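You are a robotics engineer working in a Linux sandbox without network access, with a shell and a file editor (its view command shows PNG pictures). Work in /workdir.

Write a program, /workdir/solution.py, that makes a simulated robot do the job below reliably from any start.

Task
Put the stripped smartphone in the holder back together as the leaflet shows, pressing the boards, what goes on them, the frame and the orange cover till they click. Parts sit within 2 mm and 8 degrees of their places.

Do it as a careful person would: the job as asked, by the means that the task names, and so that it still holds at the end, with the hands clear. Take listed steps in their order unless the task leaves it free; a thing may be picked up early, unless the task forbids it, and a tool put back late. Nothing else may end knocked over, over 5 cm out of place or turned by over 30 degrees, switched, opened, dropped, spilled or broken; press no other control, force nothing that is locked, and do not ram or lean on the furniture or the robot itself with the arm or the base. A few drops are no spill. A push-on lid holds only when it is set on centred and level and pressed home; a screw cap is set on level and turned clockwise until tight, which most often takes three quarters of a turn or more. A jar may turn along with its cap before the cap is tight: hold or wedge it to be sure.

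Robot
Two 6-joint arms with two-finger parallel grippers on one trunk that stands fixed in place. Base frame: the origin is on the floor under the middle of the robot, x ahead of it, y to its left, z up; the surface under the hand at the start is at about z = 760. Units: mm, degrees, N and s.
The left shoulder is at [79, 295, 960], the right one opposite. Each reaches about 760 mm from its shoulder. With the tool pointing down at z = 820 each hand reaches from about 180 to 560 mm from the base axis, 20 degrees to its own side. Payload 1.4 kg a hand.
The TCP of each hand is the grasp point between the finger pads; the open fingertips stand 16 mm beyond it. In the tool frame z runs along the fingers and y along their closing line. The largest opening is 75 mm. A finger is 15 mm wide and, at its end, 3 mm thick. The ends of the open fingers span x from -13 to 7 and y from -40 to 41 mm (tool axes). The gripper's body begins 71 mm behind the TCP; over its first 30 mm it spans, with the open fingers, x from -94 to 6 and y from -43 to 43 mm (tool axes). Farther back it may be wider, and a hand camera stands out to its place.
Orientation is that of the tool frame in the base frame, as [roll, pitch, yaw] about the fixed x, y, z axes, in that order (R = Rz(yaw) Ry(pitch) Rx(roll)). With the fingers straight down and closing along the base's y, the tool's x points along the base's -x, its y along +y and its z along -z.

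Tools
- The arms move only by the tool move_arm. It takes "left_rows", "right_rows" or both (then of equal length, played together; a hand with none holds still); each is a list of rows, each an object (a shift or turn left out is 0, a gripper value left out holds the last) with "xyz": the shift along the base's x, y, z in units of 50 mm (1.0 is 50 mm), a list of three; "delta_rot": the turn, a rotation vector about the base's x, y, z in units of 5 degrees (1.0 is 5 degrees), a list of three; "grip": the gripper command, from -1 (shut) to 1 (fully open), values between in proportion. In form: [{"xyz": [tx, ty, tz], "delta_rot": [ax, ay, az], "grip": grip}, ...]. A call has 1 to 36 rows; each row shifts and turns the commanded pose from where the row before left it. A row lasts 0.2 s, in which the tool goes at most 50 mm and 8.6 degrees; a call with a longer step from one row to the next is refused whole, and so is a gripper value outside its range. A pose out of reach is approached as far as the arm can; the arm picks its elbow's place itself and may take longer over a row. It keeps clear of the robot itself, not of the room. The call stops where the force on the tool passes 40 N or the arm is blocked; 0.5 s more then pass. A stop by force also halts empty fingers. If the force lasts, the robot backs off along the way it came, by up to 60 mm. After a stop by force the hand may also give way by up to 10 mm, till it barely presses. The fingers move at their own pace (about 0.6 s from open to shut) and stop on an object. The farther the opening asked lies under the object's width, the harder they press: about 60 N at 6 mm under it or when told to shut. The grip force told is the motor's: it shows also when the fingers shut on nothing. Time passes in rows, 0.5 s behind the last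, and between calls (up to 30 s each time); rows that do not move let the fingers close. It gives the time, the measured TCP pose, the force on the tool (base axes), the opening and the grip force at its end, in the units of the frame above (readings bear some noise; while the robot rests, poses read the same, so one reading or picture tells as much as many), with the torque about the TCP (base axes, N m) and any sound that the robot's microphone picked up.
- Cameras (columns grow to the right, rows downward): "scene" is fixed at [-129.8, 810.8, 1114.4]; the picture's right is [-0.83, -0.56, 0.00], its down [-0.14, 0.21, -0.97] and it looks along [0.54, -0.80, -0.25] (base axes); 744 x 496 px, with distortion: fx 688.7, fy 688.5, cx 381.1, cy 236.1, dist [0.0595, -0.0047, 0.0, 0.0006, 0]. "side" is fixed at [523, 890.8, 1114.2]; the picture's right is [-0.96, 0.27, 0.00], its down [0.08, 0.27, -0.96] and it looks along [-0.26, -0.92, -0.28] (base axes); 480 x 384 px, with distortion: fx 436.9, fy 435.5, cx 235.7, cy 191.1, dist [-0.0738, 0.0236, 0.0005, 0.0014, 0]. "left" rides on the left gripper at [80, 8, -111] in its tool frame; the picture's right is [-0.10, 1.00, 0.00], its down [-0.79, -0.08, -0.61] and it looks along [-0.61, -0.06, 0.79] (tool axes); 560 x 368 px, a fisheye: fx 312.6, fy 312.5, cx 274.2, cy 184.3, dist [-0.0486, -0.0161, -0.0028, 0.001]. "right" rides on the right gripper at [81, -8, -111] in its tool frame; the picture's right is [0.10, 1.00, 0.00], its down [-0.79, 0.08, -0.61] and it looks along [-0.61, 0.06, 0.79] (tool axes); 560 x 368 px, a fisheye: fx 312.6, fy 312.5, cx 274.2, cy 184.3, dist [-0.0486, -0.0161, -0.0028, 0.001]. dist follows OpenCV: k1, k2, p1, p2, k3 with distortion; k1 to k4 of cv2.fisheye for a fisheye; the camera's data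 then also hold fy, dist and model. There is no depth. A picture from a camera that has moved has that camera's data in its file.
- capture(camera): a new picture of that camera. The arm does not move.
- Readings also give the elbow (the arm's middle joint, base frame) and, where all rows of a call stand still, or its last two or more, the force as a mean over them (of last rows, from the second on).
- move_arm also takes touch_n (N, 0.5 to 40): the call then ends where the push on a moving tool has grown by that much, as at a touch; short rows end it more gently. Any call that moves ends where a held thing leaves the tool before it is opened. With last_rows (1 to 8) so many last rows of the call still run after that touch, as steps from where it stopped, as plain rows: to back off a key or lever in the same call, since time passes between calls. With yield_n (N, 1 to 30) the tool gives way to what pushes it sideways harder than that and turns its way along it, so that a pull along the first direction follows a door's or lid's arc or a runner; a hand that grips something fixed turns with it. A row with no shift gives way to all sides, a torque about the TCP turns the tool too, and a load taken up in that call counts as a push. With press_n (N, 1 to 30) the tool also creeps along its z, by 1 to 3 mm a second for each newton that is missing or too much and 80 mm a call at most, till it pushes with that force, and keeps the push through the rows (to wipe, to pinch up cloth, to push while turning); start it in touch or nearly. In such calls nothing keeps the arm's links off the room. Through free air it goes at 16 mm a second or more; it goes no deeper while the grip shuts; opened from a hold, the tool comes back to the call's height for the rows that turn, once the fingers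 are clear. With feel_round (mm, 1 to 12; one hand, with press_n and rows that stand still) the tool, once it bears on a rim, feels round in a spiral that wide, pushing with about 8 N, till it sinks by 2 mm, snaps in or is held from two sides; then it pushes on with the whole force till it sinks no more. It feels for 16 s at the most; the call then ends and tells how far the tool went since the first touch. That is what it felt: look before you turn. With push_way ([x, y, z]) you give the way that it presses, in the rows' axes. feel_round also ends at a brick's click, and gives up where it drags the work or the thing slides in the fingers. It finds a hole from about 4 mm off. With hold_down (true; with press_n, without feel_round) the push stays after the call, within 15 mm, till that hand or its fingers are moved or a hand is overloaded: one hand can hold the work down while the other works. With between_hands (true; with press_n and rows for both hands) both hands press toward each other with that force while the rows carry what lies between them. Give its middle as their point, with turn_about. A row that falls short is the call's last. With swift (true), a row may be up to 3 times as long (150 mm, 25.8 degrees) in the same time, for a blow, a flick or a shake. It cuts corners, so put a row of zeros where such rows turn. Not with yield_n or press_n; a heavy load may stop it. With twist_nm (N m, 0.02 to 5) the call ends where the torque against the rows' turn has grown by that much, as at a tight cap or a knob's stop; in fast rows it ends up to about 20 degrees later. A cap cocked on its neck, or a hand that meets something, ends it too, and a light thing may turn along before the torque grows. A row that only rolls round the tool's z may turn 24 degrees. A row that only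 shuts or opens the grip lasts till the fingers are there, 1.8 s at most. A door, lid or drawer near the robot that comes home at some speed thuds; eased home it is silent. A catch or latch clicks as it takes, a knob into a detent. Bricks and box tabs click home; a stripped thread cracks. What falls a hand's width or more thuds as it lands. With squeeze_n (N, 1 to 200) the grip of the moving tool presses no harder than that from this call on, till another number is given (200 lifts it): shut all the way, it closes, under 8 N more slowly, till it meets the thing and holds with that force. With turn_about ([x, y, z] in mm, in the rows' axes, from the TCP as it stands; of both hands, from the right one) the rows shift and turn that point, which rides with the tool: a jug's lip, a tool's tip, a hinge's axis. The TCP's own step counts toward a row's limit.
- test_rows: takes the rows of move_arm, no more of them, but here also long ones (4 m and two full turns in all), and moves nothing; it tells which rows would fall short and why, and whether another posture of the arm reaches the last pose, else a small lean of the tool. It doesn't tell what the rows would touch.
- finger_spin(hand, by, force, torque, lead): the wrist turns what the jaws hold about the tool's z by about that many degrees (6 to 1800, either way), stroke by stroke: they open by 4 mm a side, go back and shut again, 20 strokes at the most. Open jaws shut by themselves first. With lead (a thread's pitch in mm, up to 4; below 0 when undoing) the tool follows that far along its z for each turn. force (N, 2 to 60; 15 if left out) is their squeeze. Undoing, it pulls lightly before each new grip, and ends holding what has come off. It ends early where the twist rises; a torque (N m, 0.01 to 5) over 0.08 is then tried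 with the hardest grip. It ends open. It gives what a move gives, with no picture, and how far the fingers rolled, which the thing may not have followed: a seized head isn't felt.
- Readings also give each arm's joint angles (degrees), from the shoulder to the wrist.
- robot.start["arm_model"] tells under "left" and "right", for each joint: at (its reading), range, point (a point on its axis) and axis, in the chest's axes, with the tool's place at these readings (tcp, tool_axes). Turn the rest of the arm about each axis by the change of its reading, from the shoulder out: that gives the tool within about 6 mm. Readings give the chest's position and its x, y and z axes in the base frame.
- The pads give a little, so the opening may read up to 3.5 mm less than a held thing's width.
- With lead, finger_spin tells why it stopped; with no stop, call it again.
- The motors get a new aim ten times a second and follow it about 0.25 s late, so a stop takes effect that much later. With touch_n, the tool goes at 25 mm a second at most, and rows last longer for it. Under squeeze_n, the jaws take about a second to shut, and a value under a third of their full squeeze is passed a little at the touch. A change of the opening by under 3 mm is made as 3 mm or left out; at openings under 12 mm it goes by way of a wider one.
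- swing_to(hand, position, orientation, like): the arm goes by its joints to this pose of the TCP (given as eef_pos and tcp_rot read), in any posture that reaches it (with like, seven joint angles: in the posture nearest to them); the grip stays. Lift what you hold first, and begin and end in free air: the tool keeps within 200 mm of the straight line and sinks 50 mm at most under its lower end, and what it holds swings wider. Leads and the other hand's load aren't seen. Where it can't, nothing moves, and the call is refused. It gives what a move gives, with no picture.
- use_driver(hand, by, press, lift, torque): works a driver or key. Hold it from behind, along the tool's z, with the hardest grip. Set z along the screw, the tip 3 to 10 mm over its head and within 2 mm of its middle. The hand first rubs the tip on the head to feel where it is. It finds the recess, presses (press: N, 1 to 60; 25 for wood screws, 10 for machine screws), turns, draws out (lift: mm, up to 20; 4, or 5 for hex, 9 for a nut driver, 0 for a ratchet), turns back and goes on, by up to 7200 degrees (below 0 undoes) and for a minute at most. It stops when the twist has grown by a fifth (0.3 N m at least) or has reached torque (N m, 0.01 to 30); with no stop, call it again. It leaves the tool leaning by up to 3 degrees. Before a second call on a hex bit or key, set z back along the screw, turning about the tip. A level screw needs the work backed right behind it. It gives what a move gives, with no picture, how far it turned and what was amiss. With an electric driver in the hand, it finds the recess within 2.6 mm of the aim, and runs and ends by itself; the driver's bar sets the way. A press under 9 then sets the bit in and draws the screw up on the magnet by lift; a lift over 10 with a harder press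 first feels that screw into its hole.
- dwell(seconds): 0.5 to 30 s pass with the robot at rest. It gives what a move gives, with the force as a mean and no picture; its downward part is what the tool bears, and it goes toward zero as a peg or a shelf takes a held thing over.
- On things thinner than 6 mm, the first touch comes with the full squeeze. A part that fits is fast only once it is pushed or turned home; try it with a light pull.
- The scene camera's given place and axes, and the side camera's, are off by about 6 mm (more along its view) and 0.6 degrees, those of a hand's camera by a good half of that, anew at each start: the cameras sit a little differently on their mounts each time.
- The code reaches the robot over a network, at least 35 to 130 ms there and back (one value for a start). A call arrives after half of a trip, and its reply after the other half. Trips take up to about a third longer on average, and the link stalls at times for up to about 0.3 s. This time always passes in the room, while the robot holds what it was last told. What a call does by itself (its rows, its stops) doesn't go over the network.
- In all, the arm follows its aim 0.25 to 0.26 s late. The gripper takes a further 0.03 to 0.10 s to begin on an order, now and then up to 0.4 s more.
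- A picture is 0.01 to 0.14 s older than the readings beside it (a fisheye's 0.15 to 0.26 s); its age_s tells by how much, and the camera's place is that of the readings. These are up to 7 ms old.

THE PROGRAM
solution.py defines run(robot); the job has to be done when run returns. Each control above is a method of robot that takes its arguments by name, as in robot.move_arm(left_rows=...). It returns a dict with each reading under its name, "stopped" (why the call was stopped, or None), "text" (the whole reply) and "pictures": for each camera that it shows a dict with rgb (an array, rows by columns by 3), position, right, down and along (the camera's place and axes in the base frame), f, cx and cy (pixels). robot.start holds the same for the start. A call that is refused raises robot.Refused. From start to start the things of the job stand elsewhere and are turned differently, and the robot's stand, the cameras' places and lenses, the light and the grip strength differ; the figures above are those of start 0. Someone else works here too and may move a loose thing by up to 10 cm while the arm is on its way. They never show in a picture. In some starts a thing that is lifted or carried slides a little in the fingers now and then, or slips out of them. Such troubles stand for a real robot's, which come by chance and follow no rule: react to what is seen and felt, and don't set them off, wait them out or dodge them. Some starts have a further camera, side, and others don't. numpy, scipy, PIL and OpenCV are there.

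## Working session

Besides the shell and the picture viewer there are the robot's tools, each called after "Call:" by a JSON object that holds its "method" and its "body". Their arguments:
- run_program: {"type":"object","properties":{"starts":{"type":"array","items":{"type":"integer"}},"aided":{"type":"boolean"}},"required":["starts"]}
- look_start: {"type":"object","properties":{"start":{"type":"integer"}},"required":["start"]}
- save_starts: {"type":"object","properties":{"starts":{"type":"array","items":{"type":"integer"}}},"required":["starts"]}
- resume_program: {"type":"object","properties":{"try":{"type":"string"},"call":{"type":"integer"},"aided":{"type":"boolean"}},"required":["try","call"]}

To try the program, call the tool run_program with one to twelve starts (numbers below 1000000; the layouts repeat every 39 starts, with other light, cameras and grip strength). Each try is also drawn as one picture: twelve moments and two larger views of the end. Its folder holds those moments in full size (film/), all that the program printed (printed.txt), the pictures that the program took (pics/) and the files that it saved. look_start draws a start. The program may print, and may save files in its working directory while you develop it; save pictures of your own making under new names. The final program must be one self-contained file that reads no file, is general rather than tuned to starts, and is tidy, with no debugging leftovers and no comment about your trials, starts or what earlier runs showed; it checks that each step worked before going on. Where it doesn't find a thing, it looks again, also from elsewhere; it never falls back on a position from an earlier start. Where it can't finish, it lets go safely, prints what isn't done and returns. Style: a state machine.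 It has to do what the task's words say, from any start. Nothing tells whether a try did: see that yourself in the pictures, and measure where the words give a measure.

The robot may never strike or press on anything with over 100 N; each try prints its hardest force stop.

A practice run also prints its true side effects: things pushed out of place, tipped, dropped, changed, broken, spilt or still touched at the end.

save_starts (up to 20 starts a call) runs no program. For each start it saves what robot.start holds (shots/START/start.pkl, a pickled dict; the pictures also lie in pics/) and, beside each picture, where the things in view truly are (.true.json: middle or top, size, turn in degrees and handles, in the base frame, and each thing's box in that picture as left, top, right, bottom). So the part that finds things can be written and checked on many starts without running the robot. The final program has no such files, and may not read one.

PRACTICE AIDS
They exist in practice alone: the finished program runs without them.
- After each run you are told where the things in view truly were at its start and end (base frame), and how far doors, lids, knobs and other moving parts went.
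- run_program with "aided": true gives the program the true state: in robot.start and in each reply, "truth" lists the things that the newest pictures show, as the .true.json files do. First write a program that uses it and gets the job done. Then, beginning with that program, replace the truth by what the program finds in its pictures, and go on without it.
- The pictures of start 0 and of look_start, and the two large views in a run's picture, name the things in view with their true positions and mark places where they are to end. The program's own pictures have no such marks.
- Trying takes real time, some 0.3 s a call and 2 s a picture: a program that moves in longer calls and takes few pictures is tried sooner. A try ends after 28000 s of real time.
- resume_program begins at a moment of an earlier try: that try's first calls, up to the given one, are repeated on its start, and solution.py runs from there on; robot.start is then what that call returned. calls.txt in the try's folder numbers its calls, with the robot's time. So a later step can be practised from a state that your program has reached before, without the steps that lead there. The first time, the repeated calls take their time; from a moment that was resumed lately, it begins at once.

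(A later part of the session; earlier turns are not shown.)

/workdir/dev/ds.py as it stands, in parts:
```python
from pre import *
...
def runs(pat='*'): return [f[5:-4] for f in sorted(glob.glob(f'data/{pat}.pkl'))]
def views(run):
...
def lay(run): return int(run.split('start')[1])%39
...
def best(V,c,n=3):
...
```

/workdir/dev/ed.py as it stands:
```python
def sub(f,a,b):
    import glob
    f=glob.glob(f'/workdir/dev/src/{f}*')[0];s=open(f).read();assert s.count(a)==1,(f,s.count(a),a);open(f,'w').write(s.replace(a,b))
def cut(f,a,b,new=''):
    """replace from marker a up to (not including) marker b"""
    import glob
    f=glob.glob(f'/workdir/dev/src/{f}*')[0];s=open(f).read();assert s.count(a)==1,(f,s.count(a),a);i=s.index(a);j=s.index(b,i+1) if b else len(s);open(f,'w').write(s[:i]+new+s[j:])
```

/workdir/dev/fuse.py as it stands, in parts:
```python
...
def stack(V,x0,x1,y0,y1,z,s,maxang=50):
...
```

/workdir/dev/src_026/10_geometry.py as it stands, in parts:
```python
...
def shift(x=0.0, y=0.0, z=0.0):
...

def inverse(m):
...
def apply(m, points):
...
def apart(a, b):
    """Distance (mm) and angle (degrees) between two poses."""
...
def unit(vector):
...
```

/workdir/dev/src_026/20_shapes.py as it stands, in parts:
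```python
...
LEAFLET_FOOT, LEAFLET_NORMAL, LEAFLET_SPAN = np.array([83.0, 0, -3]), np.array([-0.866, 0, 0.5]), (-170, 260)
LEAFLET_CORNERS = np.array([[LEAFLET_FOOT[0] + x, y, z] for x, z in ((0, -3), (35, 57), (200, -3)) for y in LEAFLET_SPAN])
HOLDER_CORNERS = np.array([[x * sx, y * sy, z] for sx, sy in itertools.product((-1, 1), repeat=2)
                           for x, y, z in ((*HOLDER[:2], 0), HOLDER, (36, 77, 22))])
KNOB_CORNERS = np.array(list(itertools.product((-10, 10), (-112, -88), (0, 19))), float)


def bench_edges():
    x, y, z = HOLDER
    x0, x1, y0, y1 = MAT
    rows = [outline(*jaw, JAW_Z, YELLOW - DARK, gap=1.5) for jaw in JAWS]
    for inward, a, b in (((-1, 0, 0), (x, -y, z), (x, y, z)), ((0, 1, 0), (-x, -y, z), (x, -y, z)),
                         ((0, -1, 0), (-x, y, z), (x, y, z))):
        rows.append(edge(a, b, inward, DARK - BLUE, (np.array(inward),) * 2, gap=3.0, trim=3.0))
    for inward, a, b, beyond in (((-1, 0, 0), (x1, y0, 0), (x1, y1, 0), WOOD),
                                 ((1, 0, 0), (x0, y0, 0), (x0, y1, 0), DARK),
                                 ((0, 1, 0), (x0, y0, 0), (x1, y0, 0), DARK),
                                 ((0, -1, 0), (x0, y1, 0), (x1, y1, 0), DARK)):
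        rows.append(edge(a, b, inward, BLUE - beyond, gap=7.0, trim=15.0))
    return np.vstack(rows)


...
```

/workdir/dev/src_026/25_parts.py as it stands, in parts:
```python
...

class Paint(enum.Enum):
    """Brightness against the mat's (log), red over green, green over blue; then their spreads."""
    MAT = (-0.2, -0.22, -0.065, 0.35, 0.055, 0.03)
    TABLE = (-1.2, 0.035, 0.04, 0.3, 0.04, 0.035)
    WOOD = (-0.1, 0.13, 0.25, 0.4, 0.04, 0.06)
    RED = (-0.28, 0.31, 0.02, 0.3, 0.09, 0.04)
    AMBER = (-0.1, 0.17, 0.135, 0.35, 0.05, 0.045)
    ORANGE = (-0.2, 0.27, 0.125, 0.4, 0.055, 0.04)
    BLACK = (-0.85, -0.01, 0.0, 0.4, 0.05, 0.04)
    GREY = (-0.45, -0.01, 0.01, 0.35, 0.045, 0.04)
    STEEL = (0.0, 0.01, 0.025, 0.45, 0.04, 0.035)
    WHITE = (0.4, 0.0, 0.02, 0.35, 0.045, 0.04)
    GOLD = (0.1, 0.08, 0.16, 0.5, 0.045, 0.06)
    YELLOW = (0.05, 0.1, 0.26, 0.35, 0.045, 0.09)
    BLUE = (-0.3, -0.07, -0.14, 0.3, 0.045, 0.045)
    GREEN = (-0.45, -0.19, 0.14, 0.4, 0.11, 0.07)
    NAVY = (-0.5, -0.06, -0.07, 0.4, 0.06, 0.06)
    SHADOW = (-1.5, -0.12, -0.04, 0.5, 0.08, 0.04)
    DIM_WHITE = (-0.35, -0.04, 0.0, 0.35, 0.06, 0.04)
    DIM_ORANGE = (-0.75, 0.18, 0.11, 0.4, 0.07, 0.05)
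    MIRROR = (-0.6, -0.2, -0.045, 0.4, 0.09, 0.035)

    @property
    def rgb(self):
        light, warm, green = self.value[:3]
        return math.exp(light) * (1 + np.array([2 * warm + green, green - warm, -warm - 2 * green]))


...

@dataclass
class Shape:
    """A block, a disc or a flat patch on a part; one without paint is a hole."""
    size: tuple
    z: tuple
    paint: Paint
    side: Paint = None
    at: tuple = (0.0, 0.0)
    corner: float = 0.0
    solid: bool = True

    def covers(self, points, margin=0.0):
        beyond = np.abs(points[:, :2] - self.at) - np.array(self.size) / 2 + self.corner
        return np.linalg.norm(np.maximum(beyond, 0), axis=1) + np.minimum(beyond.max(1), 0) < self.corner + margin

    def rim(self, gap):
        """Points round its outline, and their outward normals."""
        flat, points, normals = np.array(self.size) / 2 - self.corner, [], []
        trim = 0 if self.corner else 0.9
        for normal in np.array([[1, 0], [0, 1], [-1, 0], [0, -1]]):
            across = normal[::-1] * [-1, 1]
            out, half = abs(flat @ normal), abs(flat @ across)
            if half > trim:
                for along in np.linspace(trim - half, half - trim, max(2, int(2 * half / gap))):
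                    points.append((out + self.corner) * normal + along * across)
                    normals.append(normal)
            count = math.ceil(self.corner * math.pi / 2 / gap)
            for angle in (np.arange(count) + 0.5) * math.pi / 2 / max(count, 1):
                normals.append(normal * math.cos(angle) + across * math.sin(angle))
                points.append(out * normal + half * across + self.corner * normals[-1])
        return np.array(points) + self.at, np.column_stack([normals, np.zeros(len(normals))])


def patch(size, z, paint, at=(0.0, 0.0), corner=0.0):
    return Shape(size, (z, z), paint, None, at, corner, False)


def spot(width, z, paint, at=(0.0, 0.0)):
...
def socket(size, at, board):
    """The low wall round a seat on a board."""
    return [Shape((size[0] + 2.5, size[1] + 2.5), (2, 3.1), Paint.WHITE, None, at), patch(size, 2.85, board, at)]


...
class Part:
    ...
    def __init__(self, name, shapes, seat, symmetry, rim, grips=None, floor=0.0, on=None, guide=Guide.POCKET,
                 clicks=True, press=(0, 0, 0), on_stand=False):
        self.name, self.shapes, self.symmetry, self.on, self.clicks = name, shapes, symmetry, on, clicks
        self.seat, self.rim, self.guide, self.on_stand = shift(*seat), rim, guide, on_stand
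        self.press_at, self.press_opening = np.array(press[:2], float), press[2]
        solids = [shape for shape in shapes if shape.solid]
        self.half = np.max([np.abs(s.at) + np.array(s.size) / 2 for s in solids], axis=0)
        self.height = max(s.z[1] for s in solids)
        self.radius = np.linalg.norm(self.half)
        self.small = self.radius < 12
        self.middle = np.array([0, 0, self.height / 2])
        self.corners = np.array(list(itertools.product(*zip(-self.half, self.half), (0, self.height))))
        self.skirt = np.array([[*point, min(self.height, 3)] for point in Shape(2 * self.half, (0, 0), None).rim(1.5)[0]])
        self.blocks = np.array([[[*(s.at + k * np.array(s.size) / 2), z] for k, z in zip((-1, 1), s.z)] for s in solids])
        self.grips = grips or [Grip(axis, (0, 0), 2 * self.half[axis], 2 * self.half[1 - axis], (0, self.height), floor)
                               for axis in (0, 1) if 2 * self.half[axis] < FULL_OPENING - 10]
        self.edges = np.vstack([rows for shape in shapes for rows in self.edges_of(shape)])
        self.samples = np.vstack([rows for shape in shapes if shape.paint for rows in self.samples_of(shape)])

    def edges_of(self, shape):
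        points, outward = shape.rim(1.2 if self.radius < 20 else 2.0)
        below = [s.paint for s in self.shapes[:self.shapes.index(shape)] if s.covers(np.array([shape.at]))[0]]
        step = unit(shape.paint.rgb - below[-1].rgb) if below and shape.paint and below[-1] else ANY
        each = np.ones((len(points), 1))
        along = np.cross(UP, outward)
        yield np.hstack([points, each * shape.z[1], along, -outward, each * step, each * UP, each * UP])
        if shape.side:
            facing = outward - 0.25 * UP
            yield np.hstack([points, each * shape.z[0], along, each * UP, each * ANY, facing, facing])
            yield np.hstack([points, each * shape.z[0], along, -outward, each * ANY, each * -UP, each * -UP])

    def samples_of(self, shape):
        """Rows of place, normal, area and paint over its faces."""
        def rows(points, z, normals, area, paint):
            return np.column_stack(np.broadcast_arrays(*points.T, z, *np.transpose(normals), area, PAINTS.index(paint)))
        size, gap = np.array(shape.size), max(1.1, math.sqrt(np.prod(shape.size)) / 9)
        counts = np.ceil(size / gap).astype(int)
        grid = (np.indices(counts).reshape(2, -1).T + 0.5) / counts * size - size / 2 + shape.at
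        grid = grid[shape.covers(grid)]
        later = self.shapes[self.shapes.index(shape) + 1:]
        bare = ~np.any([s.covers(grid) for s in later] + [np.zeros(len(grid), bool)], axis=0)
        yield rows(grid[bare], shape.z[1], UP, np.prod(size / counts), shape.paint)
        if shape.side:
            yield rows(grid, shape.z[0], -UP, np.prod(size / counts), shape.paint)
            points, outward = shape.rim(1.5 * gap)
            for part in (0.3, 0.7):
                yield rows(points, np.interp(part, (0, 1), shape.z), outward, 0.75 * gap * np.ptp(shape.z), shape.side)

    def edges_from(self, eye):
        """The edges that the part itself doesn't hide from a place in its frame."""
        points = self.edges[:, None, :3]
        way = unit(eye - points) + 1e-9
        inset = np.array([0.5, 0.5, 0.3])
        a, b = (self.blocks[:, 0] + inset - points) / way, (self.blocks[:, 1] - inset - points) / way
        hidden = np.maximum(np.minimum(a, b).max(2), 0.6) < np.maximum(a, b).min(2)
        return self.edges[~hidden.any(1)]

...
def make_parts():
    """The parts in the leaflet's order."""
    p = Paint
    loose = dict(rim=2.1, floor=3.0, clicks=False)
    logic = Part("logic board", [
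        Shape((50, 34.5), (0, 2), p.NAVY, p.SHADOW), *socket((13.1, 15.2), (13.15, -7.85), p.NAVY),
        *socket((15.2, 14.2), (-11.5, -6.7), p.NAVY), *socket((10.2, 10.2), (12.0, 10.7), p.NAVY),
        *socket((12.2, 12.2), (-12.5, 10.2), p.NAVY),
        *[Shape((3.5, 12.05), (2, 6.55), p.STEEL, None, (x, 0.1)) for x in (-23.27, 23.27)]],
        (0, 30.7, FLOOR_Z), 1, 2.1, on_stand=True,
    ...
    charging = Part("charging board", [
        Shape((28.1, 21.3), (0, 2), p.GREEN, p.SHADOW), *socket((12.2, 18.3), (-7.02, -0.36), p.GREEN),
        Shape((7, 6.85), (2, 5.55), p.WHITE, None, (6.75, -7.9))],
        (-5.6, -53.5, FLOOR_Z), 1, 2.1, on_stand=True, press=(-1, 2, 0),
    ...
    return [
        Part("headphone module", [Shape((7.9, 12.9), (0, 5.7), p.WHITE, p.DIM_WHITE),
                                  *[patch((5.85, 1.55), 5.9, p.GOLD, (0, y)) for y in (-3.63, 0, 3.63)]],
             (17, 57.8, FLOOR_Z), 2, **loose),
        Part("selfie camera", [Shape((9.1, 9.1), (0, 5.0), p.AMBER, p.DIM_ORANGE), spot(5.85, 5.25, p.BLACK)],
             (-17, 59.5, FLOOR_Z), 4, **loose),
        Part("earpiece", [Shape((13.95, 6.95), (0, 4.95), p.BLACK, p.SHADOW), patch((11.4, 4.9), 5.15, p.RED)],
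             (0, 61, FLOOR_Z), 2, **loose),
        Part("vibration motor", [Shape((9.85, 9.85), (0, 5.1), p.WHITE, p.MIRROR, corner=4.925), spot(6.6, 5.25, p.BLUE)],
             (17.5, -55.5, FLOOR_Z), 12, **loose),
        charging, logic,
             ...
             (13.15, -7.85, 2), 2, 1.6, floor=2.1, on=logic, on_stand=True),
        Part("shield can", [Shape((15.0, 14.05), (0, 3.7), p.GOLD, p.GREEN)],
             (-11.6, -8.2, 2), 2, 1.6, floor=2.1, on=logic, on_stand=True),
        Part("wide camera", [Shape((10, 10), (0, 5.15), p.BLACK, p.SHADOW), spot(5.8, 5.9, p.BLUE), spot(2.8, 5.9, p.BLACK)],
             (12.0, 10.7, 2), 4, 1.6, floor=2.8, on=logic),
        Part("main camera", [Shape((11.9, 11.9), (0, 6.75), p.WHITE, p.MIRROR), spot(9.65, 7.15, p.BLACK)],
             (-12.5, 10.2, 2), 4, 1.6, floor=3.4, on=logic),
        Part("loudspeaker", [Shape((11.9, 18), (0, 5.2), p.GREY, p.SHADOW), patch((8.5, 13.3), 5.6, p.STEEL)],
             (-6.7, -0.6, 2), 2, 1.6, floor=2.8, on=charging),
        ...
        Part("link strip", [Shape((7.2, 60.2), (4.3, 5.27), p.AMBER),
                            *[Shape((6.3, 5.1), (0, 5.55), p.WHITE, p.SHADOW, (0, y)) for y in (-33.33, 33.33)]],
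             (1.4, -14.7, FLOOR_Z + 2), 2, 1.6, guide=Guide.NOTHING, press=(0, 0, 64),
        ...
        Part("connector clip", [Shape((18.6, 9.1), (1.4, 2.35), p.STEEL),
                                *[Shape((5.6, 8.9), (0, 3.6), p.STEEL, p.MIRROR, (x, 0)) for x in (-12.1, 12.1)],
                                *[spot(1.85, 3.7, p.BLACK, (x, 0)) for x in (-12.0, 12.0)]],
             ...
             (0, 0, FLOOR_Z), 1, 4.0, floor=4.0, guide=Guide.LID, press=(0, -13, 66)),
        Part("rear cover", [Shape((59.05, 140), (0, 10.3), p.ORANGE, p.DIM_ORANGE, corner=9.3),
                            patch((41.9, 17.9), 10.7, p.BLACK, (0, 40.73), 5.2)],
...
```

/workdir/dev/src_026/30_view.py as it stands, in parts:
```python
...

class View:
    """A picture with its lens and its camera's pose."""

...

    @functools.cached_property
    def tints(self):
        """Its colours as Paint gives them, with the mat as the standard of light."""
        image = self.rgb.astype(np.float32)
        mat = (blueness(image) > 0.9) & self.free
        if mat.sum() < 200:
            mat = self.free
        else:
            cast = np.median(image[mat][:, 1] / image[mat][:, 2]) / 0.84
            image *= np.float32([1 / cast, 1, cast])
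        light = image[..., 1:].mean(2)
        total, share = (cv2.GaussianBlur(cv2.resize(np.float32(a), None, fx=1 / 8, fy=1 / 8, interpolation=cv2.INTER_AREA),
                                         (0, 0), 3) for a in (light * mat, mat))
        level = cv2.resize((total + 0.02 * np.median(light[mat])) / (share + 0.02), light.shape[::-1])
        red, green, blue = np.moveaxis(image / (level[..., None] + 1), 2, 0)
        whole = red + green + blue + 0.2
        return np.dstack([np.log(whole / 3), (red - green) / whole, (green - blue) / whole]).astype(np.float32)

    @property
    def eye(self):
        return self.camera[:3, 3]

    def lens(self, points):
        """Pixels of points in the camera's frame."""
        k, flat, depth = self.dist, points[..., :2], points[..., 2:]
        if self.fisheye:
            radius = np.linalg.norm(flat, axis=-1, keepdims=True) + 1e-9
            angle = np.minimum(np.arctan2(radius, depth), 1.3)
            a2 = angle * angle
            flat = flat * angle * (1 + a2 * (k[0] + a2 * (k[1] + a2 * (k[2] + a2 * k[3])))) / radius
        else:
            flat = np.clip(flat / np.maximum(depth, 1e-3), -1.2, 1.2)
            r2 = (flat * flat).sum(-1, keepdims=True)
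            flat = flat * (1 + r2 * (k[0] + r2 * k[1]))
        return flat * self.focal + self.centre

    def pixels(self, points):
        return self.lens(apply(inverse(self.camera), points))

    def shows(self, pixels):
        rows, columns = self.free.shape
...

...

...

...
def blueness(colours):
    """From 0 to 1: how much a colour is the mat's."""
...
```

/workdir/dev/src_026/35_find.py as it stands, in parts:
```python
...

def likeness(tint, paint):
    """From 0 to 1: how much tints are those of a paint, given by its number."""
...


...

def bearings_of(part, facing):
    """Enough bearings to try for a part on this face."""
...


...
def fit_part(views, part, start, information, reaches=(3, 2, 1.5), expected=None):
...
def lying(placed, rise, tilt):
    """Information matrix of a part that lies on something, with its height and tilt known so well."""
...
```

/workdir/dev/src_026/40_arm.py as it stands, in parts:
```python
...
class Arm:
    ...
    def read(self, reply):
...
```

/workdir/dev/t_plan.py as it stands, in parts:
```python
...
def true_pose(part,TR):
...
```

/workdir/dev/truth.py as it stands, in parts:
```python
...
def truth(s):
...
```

View /tmp/b.png

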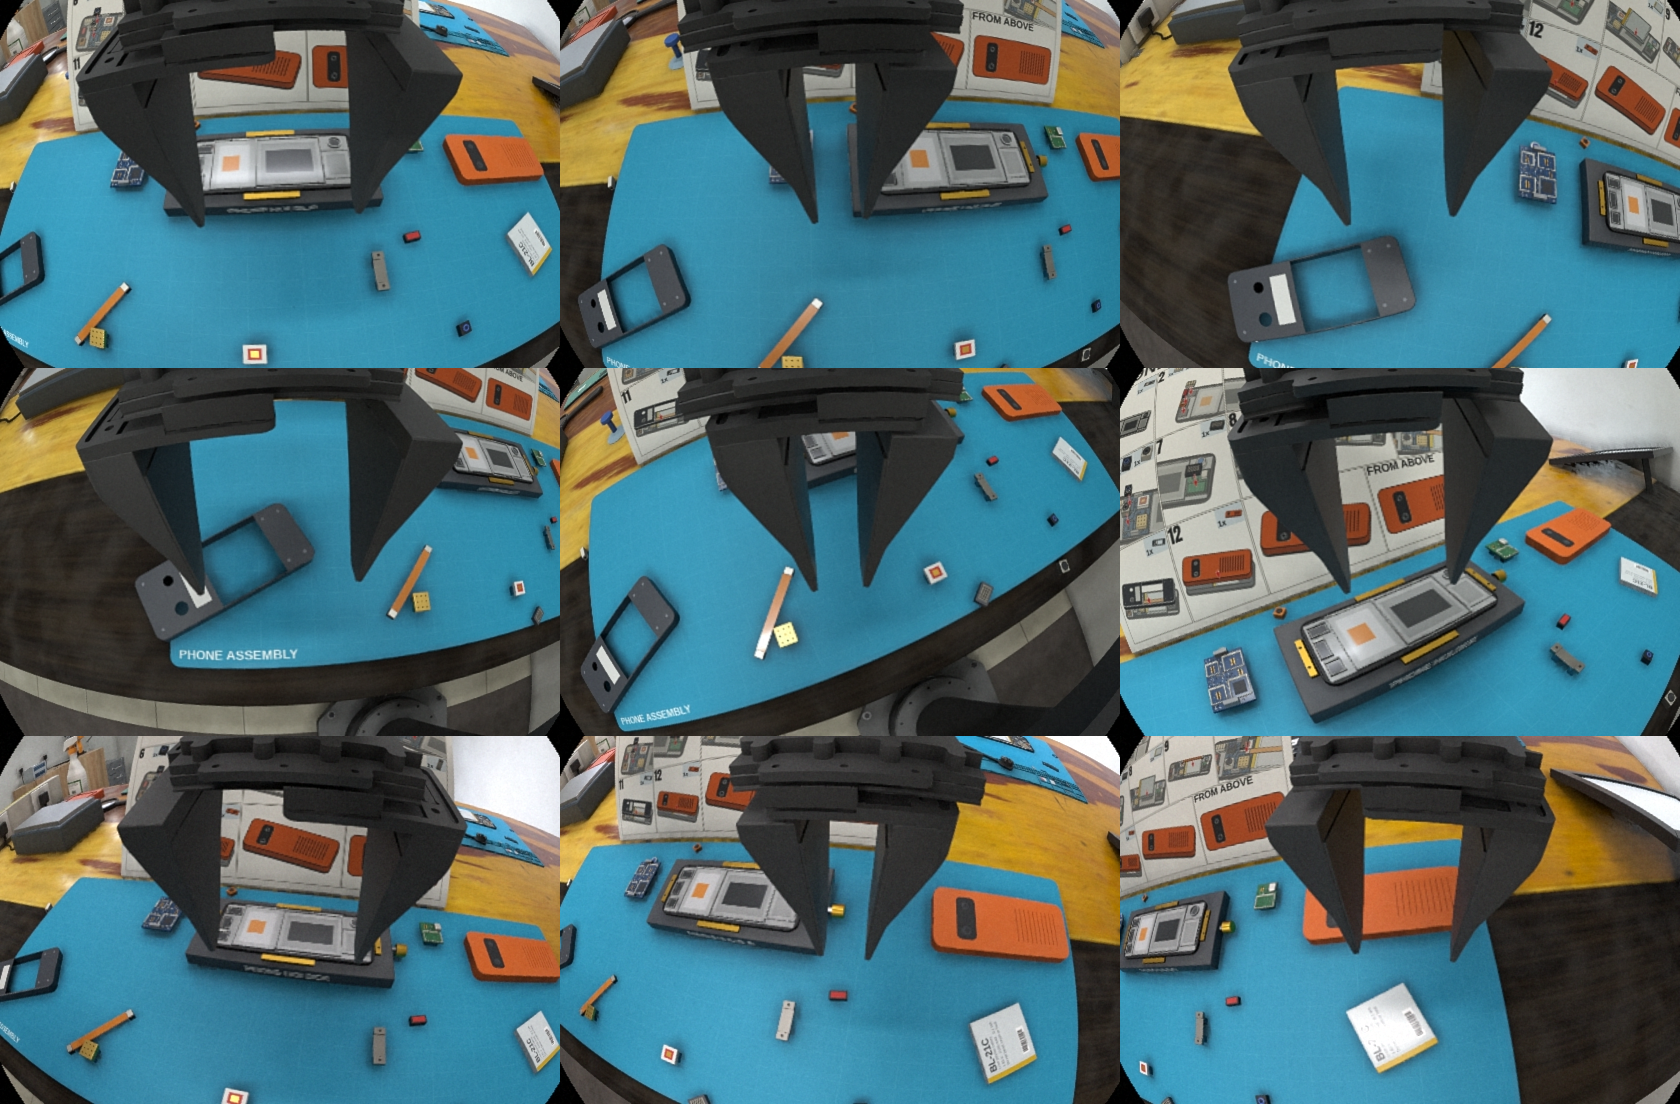

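View /tmp/a.png

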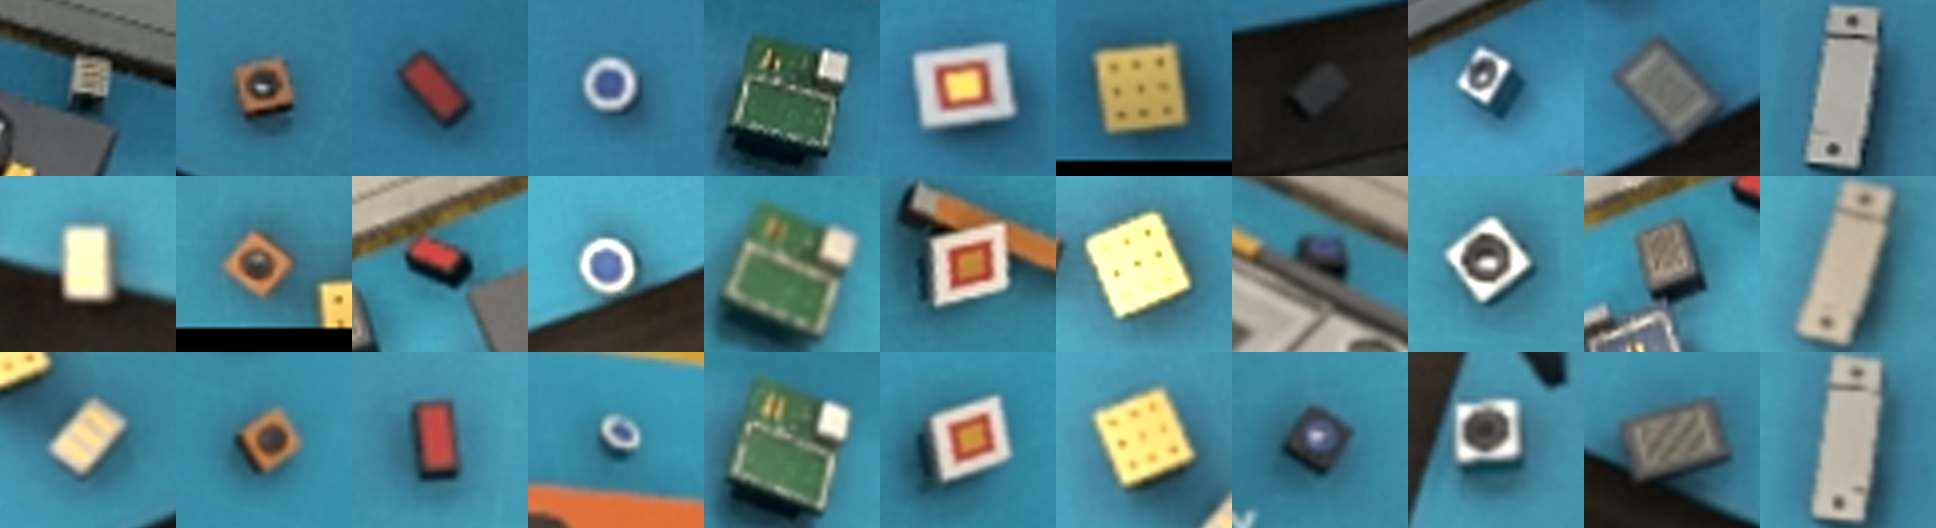

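```bash
cd /workdir/dev; cat > /tmp/e1.py <<'E'
from ed import *
cut('25','class Paint(enum.Enum):','@dataclass\nclass Shape:','''class Paint(enum.Enum):
    """Red, green and blue in the light from above, with the mat as the standard; then how much it shines."""
    RED = (1.2, 0.45, 0.42, 0)
    AMBER = (1.45, 0.82, 0.42, 0.2)
    ORANGE = (1.55, 0.7, 0.33, 0)
    YELLOW = (1.5, 1.2, 0.4, 0)
    GREEN = (0.5, 0.8, 0.55, 0.3)
    BLUE = (0.45, 0.62, 1.0, 0.3)
    NAVY = (0.6, 0.68, 0.8, 0.3)
    BLACK = (0.42, 0.42, 0.43, 0)
    GLASS = (0.4, 0.4, 0.4, 0.8)
    GREY = (0.68, 0.69, 0.71, 0)
    WHITE = (1.45, 1.46, 1.43, 0)
    STEEL = (0.98, 0.95, 0.9, 0.7)
    SILVER = (1.35, 1.35, 1.3, 1)
    GOLD = (1.35, 1.15, 0.6, 1)

    @property
    def rgb(self):
        return np.array(self.value[:3])


''')
sub('25','''    paint: Paint
    side: Paint = None
''','''    paint: Paint
''')
sub('25','''    solid: bool = True

''','''    solid: bool = True

''')
sub('25','''def patch(size, z, paint, at=(0.0, 0.0), corner=0.0):
    return Shape(size, (z, z), paint, None, at, corner, False)
''','''    def faces(self):
        """Its faces' outlines and normals, the top last."""
        corners = np.array([(1, 1), (-1, 1), (-1, -1), (1, -1), (1, 1)]) * (np.array(self.size) / 2 - self.corner) + self.at
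        ring = []
        for quarter, (a, b) in enumerate(zip(corners, corners[1:])):
            angles = (quarter + np.linspace(0, 1, 4 if self.corner else 1)[::-1]) * math.pi / 2
            arc = (a + self.corner * np.column_stack([np.cos(angles), np.sin(angles)]))[::-1]
            count = math.ceil(np.linalg.norm(b - a) / 20)
            ring += [*arc[:-1], *(arc[-1] + (b - a) * i / count for i in range(count))]
        low, high = (np.column_stack([ring, np.full(len(ring), z)]) for z in self.z)
        for i in range(len(ring)) if self.solid else ():
            yield np.array([low[i - 1], low[i], high[i], high[i - 1]]), unit(np.cross(low[i] - low[i - 1], UP))
        if self.solid:
            yield low, -UP
        yield high, UP


def patch(size, z, paint, at=(0.0, 0.0), corner=0.0):
    return Shape(size, (z, z), paint, at, corner, False)
''')
sub('25','''        return np.array(points) + self.at, np.column_stack([normals, np.zeros(len(normals))])


    def faces''','''        return np.array(points) + self.at, np.column_stack([normals, np.zeros(len(normals))])

    def faces''')
sub('25','Paint.WHITE, None, at), patch','Paint.STEEL, at), patch')
sub('25','''        self.samples = np.vstack([rows for shape in shapes if shape.paint for rows in self.samples_of(shape)])
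''','''        outlines, normals, self.paints = zip(*((*face, shape.paint) for shape in shapes for face in shape.faces()))
        self.points, self.normals = np.vstack(outlines), np.array(normals)
        self.starts = np.cumsum([0, *map(len, outlines)])       # where each face's outline begins among the points
        self.looks = np.array([paint.value if paint else (0, 0, 0, 0) for paint in self.paints])
''')
sub('25','''        if shape.side:
            facing''','''        if shape.solid and shape.z[0] == 0:
            facing''')
cut('25','    def samples_of(self, shape):','    def edges_from(')
s=open('src/25_parts.py').read()
import re
for a,b in [('p.NAVY, p.SHADOW','p.NAVY'),('p.STEEL, None, (x, 0.1)','p.STEEL, (x, 0.1)'),('p.GREEN, p.SHADOW','p.GREEN'),('p.WHITE, None, (6.75','p.SILVER, (6.75'),
  ('p.WHITE, p.DIM_WHITE','p.WHITE'),('p.AMBER, p.DIM_ORANGE), spot(5.85, 5.25, p.BLACK)','p.AMBER), spot(5.85, 5.25, p.GLASS)'),('p.BLACK, p.SHADOW','p.BLACK'),('p.WHITE, p.MIRROR','p.SILVER'),('p.GOLD, p.GREEN','p.GOLD'),
  ('spot(2.8, 5.9, p.BLACK)','spot(2.8, 5.9, p.GLASS)'),('spot(9.65, 7.15, p.BLACK)','spot(9.65, 7.15, p.GLASS)'),('p.GREY, p.SHADOW','p.GREY'),('p.WHITE, p.SHADOW','p.SILVER'),('p.STEEL, p.MIRROR','p.STEEL'),('p.ORANGE, p.DIM_ORANGE','p.ORANGE')]:
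    assert a in s,a; s=s.replace(a,b)
open('src/25_parts.py','w').write(s)

cut('30','    @functools.cached_property\n    def tints','    @property\n    def eye','''    @functools.cached_property
    def shades(self):
        """Its colours with the mat as the standard of light."""
        image = self.rgb.astype(np.float32)
        mat = (blueness(image) > 0.9) & self.free
        if mat.sum() < 200:
            mat = self.free
        else:
            cast = np.median(image[mat][:, 1] / image[mat][:, 2]) / 0.84
            image *= np.float32([1 / cast, 1, cast])
        light = image[..., 1:].mean(2, keepdims=True)
        return image / (average(light, mat, 24, np.median(light[mat]))[0] + 1)

    @functools.cached_property
    def tints(self):
        return tint(self.shades)

    @functools.cached_property
    def bare(self):
        """The colours of the bench without the things on it, and how much the picture is like that (0 to 1)."""
        mat, fits = self.cover([MAT_RIM]), []
        for colour, region in ((MAT_SHADE, mat), (TABLE_SHADE, ~mat), (WOOD_SHADE, ~mat)):
            for slack in (2.2, 1.0):
                weight = likeness(self.tints - tint(colour), slack * BENCH_SPREAD) ** 3 * (region & self.free & self.bench)
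                colour, support = average(self.shades, weight, 14, colour)
            fits.append((colour, cv2.GaussianBlur(weight, (0, 0), 2) + support[..., 0]))
        (blue, _), (table, table_support), (wood, wood_support) = fits
        beyond = np.where((table_support > wood_support)[..., None], table, wood)
        blend = ((self.shades - beyond) * (blue - beyond)).sum(2) / ((blue - beyond) ** 2).sum(2)
        near = cv2.blur(np.float32(mat), (7, 7))
        colours = beyond + (blue - beyond) * np.clip(blend, near > 0.99, near > 0.01)[..., None]
        change = self.tints - tint(colours)
        change[..., 0] *= np.where(change[..., 0] < 0, 0.45, 1)      # it may lie in a shadow
        return colours, likeness(change, BENCH_SPREAD)

    @functools.cached_property
    def bench(self):
        """The pixels that show where parts may lie."""
        return self.cover([BENCH_RIM]) & ~self.cover([LEAFLET_RIM])

    def cover(self, rims=(), solids=()):
        """The pixels within these outlines, or behind these small convex things."""
        mask = np.zeros(self.free.shape, np.uint8)
        for points in rims:
            cv2.fillPoly(mask, [np.rint(self.pixels(points)).astype(np.int32)], 1)
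        for points in solids:
            cv2.fillConvexPoly(mask, cv2.convexHull(np.rint(self.pixels(points)).astype(np.int32)), 1)
        return mask > 0

''')
sub('30','''class View:
''','''MAT_SHADE, TABLE_SHADE, WOOD_SHADE = np.float32([[0.32, 0.92, 1.08], [0.28, 0.24, 0.21], [1.35, 1.0, 0.33]])
BENCH_SPREAD = np.float32([0.14, 0.045, 0.03])


def tint(shades):
    """Colours as brightness (log), red over green, and green over blue."""
    red, green, blue = np.moveaxis(shades, -1, 0)
    whole = red + green + blue + 0.2
    return np.stack([np.log(whole), (red - green) / whole, (green - blue) / whole], -1)


def likeness(change, spread):
    """From 0 to 1: how little a difference of tints is."""
    change = change / spread
    return (1 + np.einsum("...i,...i", change, change) / 10) ** -3


def average(image, weight, reach, otherwise):
    """The weighted mean round each pixel, and how much weight there is."""
    both = np.dstack([image * weight[..., None], weight]).astype(np.float32)
    both = cv2.GaussianBlur(cv2.resize(both, None, fx=0.25, fy=0.25, interpolation=cv2.INTER_AREA), (0, 0), reach / 4)
    both = cv2.resize(both, weight.shape[::-1])
    return (both[..., :-1] + 0.02 * otherwise) / (both[..., -1:] + 0.02), both[..., -1:]


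class View:
''')
sub('20','''LEAFLET_CORNERS = np.array([[LEAFLET_FOOT[0] + x, y, z] for x, z in ((0, -3), (35, 57), (200, -3)) for y in LEAFLET_SPAN])
HOLDER_CORNERS = np.array([[x * sx, y * sy, z] for sx, sy in itertools.product((-1, 1), repeat=2)
                           for x, y, z in ((*HOLDER[:2], 0), HOLDER, (36, 77, 22))])
''','''HOLDER_CORNERS = np.array([[x * sx, y * sy, z] for sx, sy in itertools.product((-1, 1), (-1, -0.3, 0.3, 1))
                           for x, y, z in ((41, 89, 0), (41, 89, 16), (36, 77, 22))])
''')
sub('20','''def bench_edges():''','''def level_rim(x0, x1, y0, y1, z):
    corners = np.array([[x0, y0, z], [x1, y0, z], [x1, y1, z], [x0, y1, z], [x0, y0, z]])
    return np.vstack([np.linspace(a, b, 40) for a, b in zip(corners, corners[1:])])


MAT_RIM, BENCH_RIM = level_rim(*MAT, 0), level_rim(TABLE_EDGE, 200, -450, 450, TABLE_Z)
LEAFLET_RIM = level_rim(LEAFLET_FOOT[0] - 2, 400, *LEAFLET_SPAN, 0)


def bench_edges():''')
cut('35','def likeness(tint, paint):','def bearings_of(','''class Drawing:
    """How a part at a pose looks from a place; project gives the pixels of points."""

    def __init__(self, part, placed, eye, project, margin):
        pixels = project(apply(placed, part.points))
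        self.corner = np.floor(pixels.min(0)).astype(int) - margin
        self.size = np.ceil(pixels.max(0)).astype(int) + margin + 1 - self.corner
        self.fine = 3 if self.size.max() < 80 else 1
        pixels = np.rint(16 * ((pixels - self.corner + 0.5) * self.fine - 0.5)).astype(np.int32)
        self.faces = np.zeros(self.size[::-1] * self.fine, np.uint8)      # the face at each spot, counted from one
        sights = apply(inverse(placed), eye) - part.points[part.starts[:-1]]
        for face in np.flatnonzero((sights * part.normals).sum(1) > 0):
            cv2.fillPoly(self.faces, [pixels[part.starts[face]:part.starts[face + 1]]],
                         int(face) + 1 if part.paints[face] else 0, shift=4)

    def painted(self, values, blur):
        """The picture of a row of values for each face, blurred like a camera's."""
        image = np.vstack([0 * values[0], values]).astype(np.float32)[self.faces]
        return cv2.GaussianBlur(cv2.resize(image, self.size, interpolation=cv2.INTER_AREA), (0, 0), blur)


def compare(view, seen, part, placed, shifts, on_bench=True):
    """The evidence in a view for a part at a pose moved by each of these level shifts, and how much of it is seen.

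    A pixel speaks for it where it looks like the part rather than like the bare bench; one close
    round it speaks against it where it doesn't look like the bench.
    """
    middle = apply(placed, part.middle)
    centre = view.pixels(middle + np.vstack([np.zeros(3), np.column_stack([shifts, 0 * shifts[:, 0]])]))
    scale = view.focal[0] / np.linalg.norm(middle - view.eye)
    drawing = Drawing(part, placed, view.eye, view.pixels, round(3 * scale) + 2)
    rows, columns = np.indices(drawing.size[::-1]) + drawing.corner[::-1, None, None]
    bare, plain = view.bare
    limits = np.array(seen.shape) - 1
    ground = bare[np.clip(rows, 0, limits[0]), np.clip(columns, 0, limits[1])] if on_bench else np.full(rows.shape + (3,), 0.7)
    lit = np.clip((part.normals @ placed[2, :3] - 0.15) / 0.7, 0, 1)[:, None]
    shine = part.looks[:, 3:]
    aside = np.interp(shine, (0, 1), SIDE_LIGHT[0]) + np.interp(shine, (0, 1), SIDE_LIGHT[1]) * ground.mean((0, 1))
    doubt = lit * (0.15 + 0.12 * shine) + (1 - lit) * 0.35 + 0.6 * lit * (1 - lit)
    image = drawing.painted(np.hstack([part.looks[:, :3] * (lit + (1 - lit) * aside), 0 * lit + 1, doubt]), BLUR)
    share = image[..., 3]
    expected = tint(image[..., :3] + (1 - share[..., None]) * ground)
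    slope = np.hypot(*np.gradient(expected, axis=(0, 1)))
    spread = np.hypot((image[..., 4:] + 0.15 * (1 - share[..., None])) * np.float32(SPREAD), EDGE * slope)
    outside = cv2.distanceTransform(np.uint8(share < 0.3), cv2.DIST_L2, 3)
    stride = 1 + int(math.sqrt(share.sum() / 250))
    chosen = (rows % stride == 0) & (columns % stride == 0)
    inner, ring = chosen & (share > (0.4 if on_bench else 0.8)), chosen & (outside > 1.5) & (outside < 1.5 + 2.5 * scale)
    offsets = np.rint(centre[1:] - centre[0]).astype(int)

    def spots(where):
        return (np.clip(rows[where] + offsets[:, 1:], 0, limits[0]), np.clip(columns[where] + offsets[:, :1], 0, limits[1]))

    at, about, count = spots(inner), spots(ring), max(inner.sum(), 1)
    like = likeness(view.tints[at] - expected[inner], spread[inner])
    if not on_bench:
        return (seen[at] * like).sum(1) / count, seen[at].sum(1) / count
    evidence = (seen[at] * (2 * like - 1 - plain[at] * (1 - like))).sum(1) - 0.5 * (seen[about] * (1 - plain[about])).sum(1)
    return evidence / count, seen[at].sum(1) / count


SIDE_LIGHT = ((0.2, 0.05), (0.3, 0.55))
BLUR, EDGE, SPREAD = 0.9, 0.6, (1, 0.2, 0.14)


''')
E
python /tmp/e1.py; cat > colfit.py <<'E'
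"""least-squares colours of faces, given drawings"""
from ds import *
parts=make_parts();D={};BL={};ERR={}
R=runs()[::int(sys.argv[1])]
for run in R:
    V=views(run);TR=truth(lay(run))
    for p in parts:
        q,tilt=true_pose(p,TR)
        if tilt>2: continue
        if not p.on_stand: q[2,3]=0 if q[2,3]>-3 else -6
        m=apply(q,p.middle)
        for v in best(V,m,2):
            dist=np.linalg.norm(v.eye-m)
            if dist>300: continue
            f=max([fit_part([v],p,q@shift(*n),lying(q,.03,.05),(2.5,1.5,1.5),q) for n in .6*NUDGES[:5]],key=lambda f:f.share)
            if f.share<.4 or apart(q,f.pose)[0]>3: continue
            d=Drawing(p,f.pose,v.eye,v.pixels,3);keys=sorted({(pt.name,int(n[2]<.5)) for pt,n in zip(p.paints,p.normals) if pt})
            vals=np.array([[pt is not None and (pt.name,int(n[2]<.5))==k for k in keys] for pt,n in zip(p.paints,p.normals)],float)
            rows,cols=np.indices(d.size[::-1])+d.corner[::-1,None,None];rows=np.clip(rows,0,367);cols=np.clip(cols,0,559)
            I=v.shades[rows,cols];G=v.bare[0][rows,cols];best_=None;errs=[]
            for b in(.5,.7,.9,1.1,1.4):
                C=d.painted(vals,b);a=C.sum(2);ok=v.free[rows,cols]&(d.painted(vals,1).sum(2)>.05)
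                if ok.sum()<30: break
                y=(I-(1-a[...,None])*G*.93)[ok];sol=np.linalg.lstsq(C[ok],y,rcond=1e-4)[0];e=((C[ok]@sol-y)**2).mean();errs.append(e)
                if best_ is None or e<best_[0]: best_=(e,b,sol,C[ok].sum(0))
            if not best_: continue
            if p.small: BL.setdefault(run,[]).append(best_[1])
            for k,c,w in zip(keys,best_[2],best_[3]):
                if w>10: D.setdefault((p.name,*k),[]).append(c)
    print(run,np.round(np.mean(BL[run]),2),np.round(np.median(V[0].bare[0][V[0].cover([MAT_RIM])&V[0].free],0),2),end='; ',flush=True)
print()
for k,L in sorted(D.items(),key=lambda kv:(kv[0][1],kv[0][2])):
    A=np.array(L);T=tint(np.maximum(A,0));sp=(np.percentile(T,90,0)-np.percentile(T,10,0))/2.56
    if len(L)>4: print(*k[1:],k[0],len(L),np.round(np.median(A,0),2),np.round(sp,3).tolist())
E
time python colfit.py 3
```

```text
Traceback (most recent call last):
  File "/tmp/e1.py", line 1, in <module>
    from ed import *
ModuleNotFoundError: No module named 'ed'
Traceback (most recent call last):
  File "/workdir/dev/colfit.py", line 17, in <module>
    d=Drawing(p,f.pose,v.eye,v.pixels,3);keys=sorted({(pt.name,int(n[2]<.5)) for pt,n in zip(p.paints,p.normals) if pt})
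      ^^^^^^^
NameError: name 'Drawing' is not defined

real	0m1.389s
user	0m1.167s
sys	0m0.173s
```

```bash
cd /workdir/dev; PYTHONPATH=. python /tmp/e1.py && time python colfit.py 3
```

```text
018_start32 1.1 [0.35 0.91 1.09]; 020_start32 0.93 [0.34 0.92 1.09]; 021_start1 0.99 [0.36 0.92 1.09]; 021_start30 0.89 [0.38 0.92 1.09]; 021_start8 0.85 [0.37 0.92 1.09]; 023_start40 0.95 [0.36 0.92 1.09]; 023_start47 1.15 [0.38 0.92 1.09]; 023_start55 0.92 [0.39 0.92 1.1 ]; 023_start64 0.96 [0.37 0.92 1.1 ]; 024_start1 1.03 [0.36 0.92 1.09]; 024_start17 0.98 [0.35 0.92 1.09]; 024_start27 1.01 [0.36 0.92 1.09]; 024_start5 0.91 [0.36 0.92 1.1 ]; 025_start1 1.04 [0.36 0.92 1.09]; 025_start4 0.86 [0.37 0.92 1.09]; 026_start11 0.88 [0.37 0.92 1.1 ]; 026_start15 1.11 [0.39 0.92 1.09]; 026_start20 0.82 [0.34 0.92 1.09]; 026_start29 0.84 [0.35 0.92 1.09]; 
AMBER 0 selfie camera 32 [1.33 0.9  0.57] [0.07699999958276749, 0.023000000044703484, 0.020999999716877937]
AMBER 0 link strip 20 [1.35 0.84 0.48] [0.10000000149011612, 0.039000000804662704, 0.03099999949336052]
AMBER 1 selfie camera 30 [0.32 0.21 0.15] [0.3799999952316284, 0.0860000029206276, 0.06400000303983688]
AMBER 1 link strip 13 [ 0.1  -0.17 -0.13] [0.7599999904632568, 0.30799999833106995, 0.14300000667572021]
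BLACK 0 earpiece 31 [0.33 0.34 0.37] [0.26499998569488525, 0.052000001072883606, 0.02500000037252903]
BLACK 0 connector clip 35 [0.33 0.31 0.28] [0.30300000309944153, 0.023000000044703484, 0.017000000923871994]
BLACK 0 wide camera 29 [0.39 0.44 0.49] [0.10100000351667404, 0.014999999664723873, 0.008999999612569809]
BLACK 0 rear cover 19 [0.48 0.41 0.38] [0.11699999868869781, 0.023000000044703484, 0.006000000052154064]
BLACK 1 earpiece 31 [0.01 0.14 0.19] [0.26600000262260437, 0.07599999755620956, 0.03799999877810478]
BLACK 1 wide camera 28 [0.   0.07 0.1 ] [0.37700000405311584, 0.0689999982714653, 0.04699999839067459]
BLUE 0 vibration motor 34 [0.49 0.62 0.93] [0.0689999982714653, 0.010999999940395355, 0.01600000075995922]
BLUE 0 wide camera 29 [0.67 0.76 1.08] [0.08799999952316284, 0.014000000432133675, 0.01899999938905239]
GLASS 0 selfie camera 32 [0.39 0.32 0.28] [0.39800000190734863, 0.028999999165534973, 0.02500000037252903]
GLASS 0 main camera 31 [0.48 0.48 0.48] [0.2370000034570694, 0.004999999888241291, 0.004999999888241291]
GLASS 0 wide camera 23 [0.7  0.75 0.78] [0.4959999918937683, 0.010999999940395355, 0.024000000208616257]
GOLD 0 headphone module 35 [1.38 1.19 0.81] [0.20399999618530273, 0.014000000432133675, 0.014999999664723873]
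GOLD 0 sim reader 38 [1.34 0.95 0.44] [0.22599999606609344, 0.026000000536441803, 0.006000000052154064]
GOLD 0 shield can 38 [1.44 1.19 0.67] [0.20600000023841858, 0.026000000536441803, 0.017000000923871994]
GOLD 1 shield can 34 [ 0.09  0.13 -0.04] [0.574999988079071, 0.2590000033378601, 0.14800000190734863]
GREEN 0 charging board 35 [0.55 0.8  0.58] [0.2160000056028366, 0.050999999046325684, 0.03200000151991844]
GREEN 1 charging board 35 [-0.75 -1.25 -1.42] [0.0, 0.0, 0.0]
GREY 0 loudspeaker 29 [0.59 0.63 0.66] [0.0989999994635582, 0.01600000075995922, 0.006000000052154064]
GREY 0 mid frame 25 [0.64 0.65 0.67] [0.09300000220537186, 0.007000000216066837, 0.003000000026077032]
GREY 1 loudspeaker 27 [0.06 0.12 0.15] [0.36500000953674316, 0.07599999755620956, 0.05299999937415123]
GREY 1 mid frame 23 [0.02 0.17 0.25] [0.3610000014305115, 0.06499999761581421, 0.035999998450279236]
NAVY 0 logic board 35 [0.73 0.76 0.82] [0.19499999284744263, 0.017000000923871994, 0.01899999938905239]
NAVY 1 logic board 35 [ 0.05 -0.06  0.04] [0.6589999794960022, 0.10700000077486038, 0.08900000154972076]
ORANGE 0 rear cover 19 [1.43 0.72 0.38] [0.04899999871850014, 0.023000000044703484, 0.00800000037997961]
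ORANGE 1 rear cover 19 [0.47 0.18 0.1 ] [0.22300000488758087, 0.06199999898672104, 0.01600000075995922]
RED 0 earpiece 31 [1.21 0.48 0.45] [0.0430000014603138, 0.03999999910593033, 0.003000000026077032]
RED 0 sim reader 38 [1.11 0.53 0.46] [0.11599999666213989, 0.0560000017285347, 0.012000000104308128]
SILVER 0 vibration motor 34 [1.64 1.58 1.52] [0.07599999755620956, 0.009999999776482582, 0.004999999888241291]
SILVER 0 charging board 35 [1.67 1.6  1.49] [0.13300000131130219, 0.010999999940395355, 0.006000000052154064]
SILVER 0 main camera 31 [1.53 1.51 1.44] [0.10300000011920929, 0.007000000216066837, 0.007000000216066837]
SILVER 0 link strip 20 [1.42 1.32 1.2 ] [0.10300000011920929, 0.012000000104308128, 0.009999999776482582]
SILVER 1 vibration motor 29 [0.24 0.42 0.46] [0.17599999904632568, 0.04800000041723251, 0.013000000268220901]
SILVER 1 charging board 35 [0.64 0.66 0.59] [0.14000000059604645, 0.01899999938905239, 0.012000000104308128]
SILVER 1 main camera 31 [0.16 0.38 0.44] [0.3140000104904175, 0.05900000035762787, 0.01899999938905239]
SILVER 1 link strip 19 [0.6  0.33 0.2 ] [0.6259999871253967, 0.12200000137090683, 0.0560000017285347]
STEEL 0 charging board 35 [1.29 1.18 1.12] [0.05400000140070915, 0.023000000044703484, 0.008999999612569809]
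STEEL 0 loudspeaker 29 [0.84 0.8  0.73] [0.050999999046325684, 0.00800000037997961, 0.006000000052154064]
STEEL 0 connector clip 38 [1.07 1.07 0.99] [0.11800000071525574, 0.008999999612569809, 0.003000000026077032]
STEEL 0 logic board 35 [1.23 1.23 1.23] [0.04899999871850014, 0.006000000052154064, 0.003000000026077032]
STEEL 1 charging board 35 [0.99 1.76 1.75] [0.39800000190734863, 0.052000001072883606, 0.017000000923871994]
STEEL 1 connector clip 38 [0.31 0.33 0.33] [0.39399999380111694, 0.09200000017881393, 0.027000000700354576]
STEEL 1 logic board 35 [0.31 0.37 0.41] [0.11400000005960464, 0.01600000075995922, 0.009999999776482582]
WHITE 0 headphone module 35 [1.5  1.42 1.28] [0.050999999046325684, 0.008999999612569809, 0.007000000216066837]
WHITE 0 sim reader 38 [1.57 1.52 1.47] [0.035999998450279236, 0.007000000216066837, 0.003000000026077032]
WHITE 0 battery 35 [1.39 1.42 1.4 ] [0.08900000154972076, 0.00800000037997961, 0.004000000189989805]
WHITE 0 mid frame 25 [1.65 1.64 1.57] [0.05900000035762787, 0.006000000052154064, 0.003000000026077032]
WHITE 1 headphone module 34 [0.35 0.42 0.43] [0.24400000274181366, 0.04399999976158142, 0.02800000086426735]
WHITE 1 sim reader 37 [0.32 0.33 0.3 ] [0.6909999847412109, 0.07500000298023224, 0.026000000536441803]
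WHITE 1 battery 30 [0.3  0.31 0.42] [0.6669999957084656, 0.05999999865889549, 0.09399999678134918]
YELLOW 0 battery 35 [1.33 1.13 0.53] [0.07900000363588333, 0.01600000075995922, 0.03799999877810478]
real	1m16.347s
user	1m15.321s
sys	0m0.835s
```

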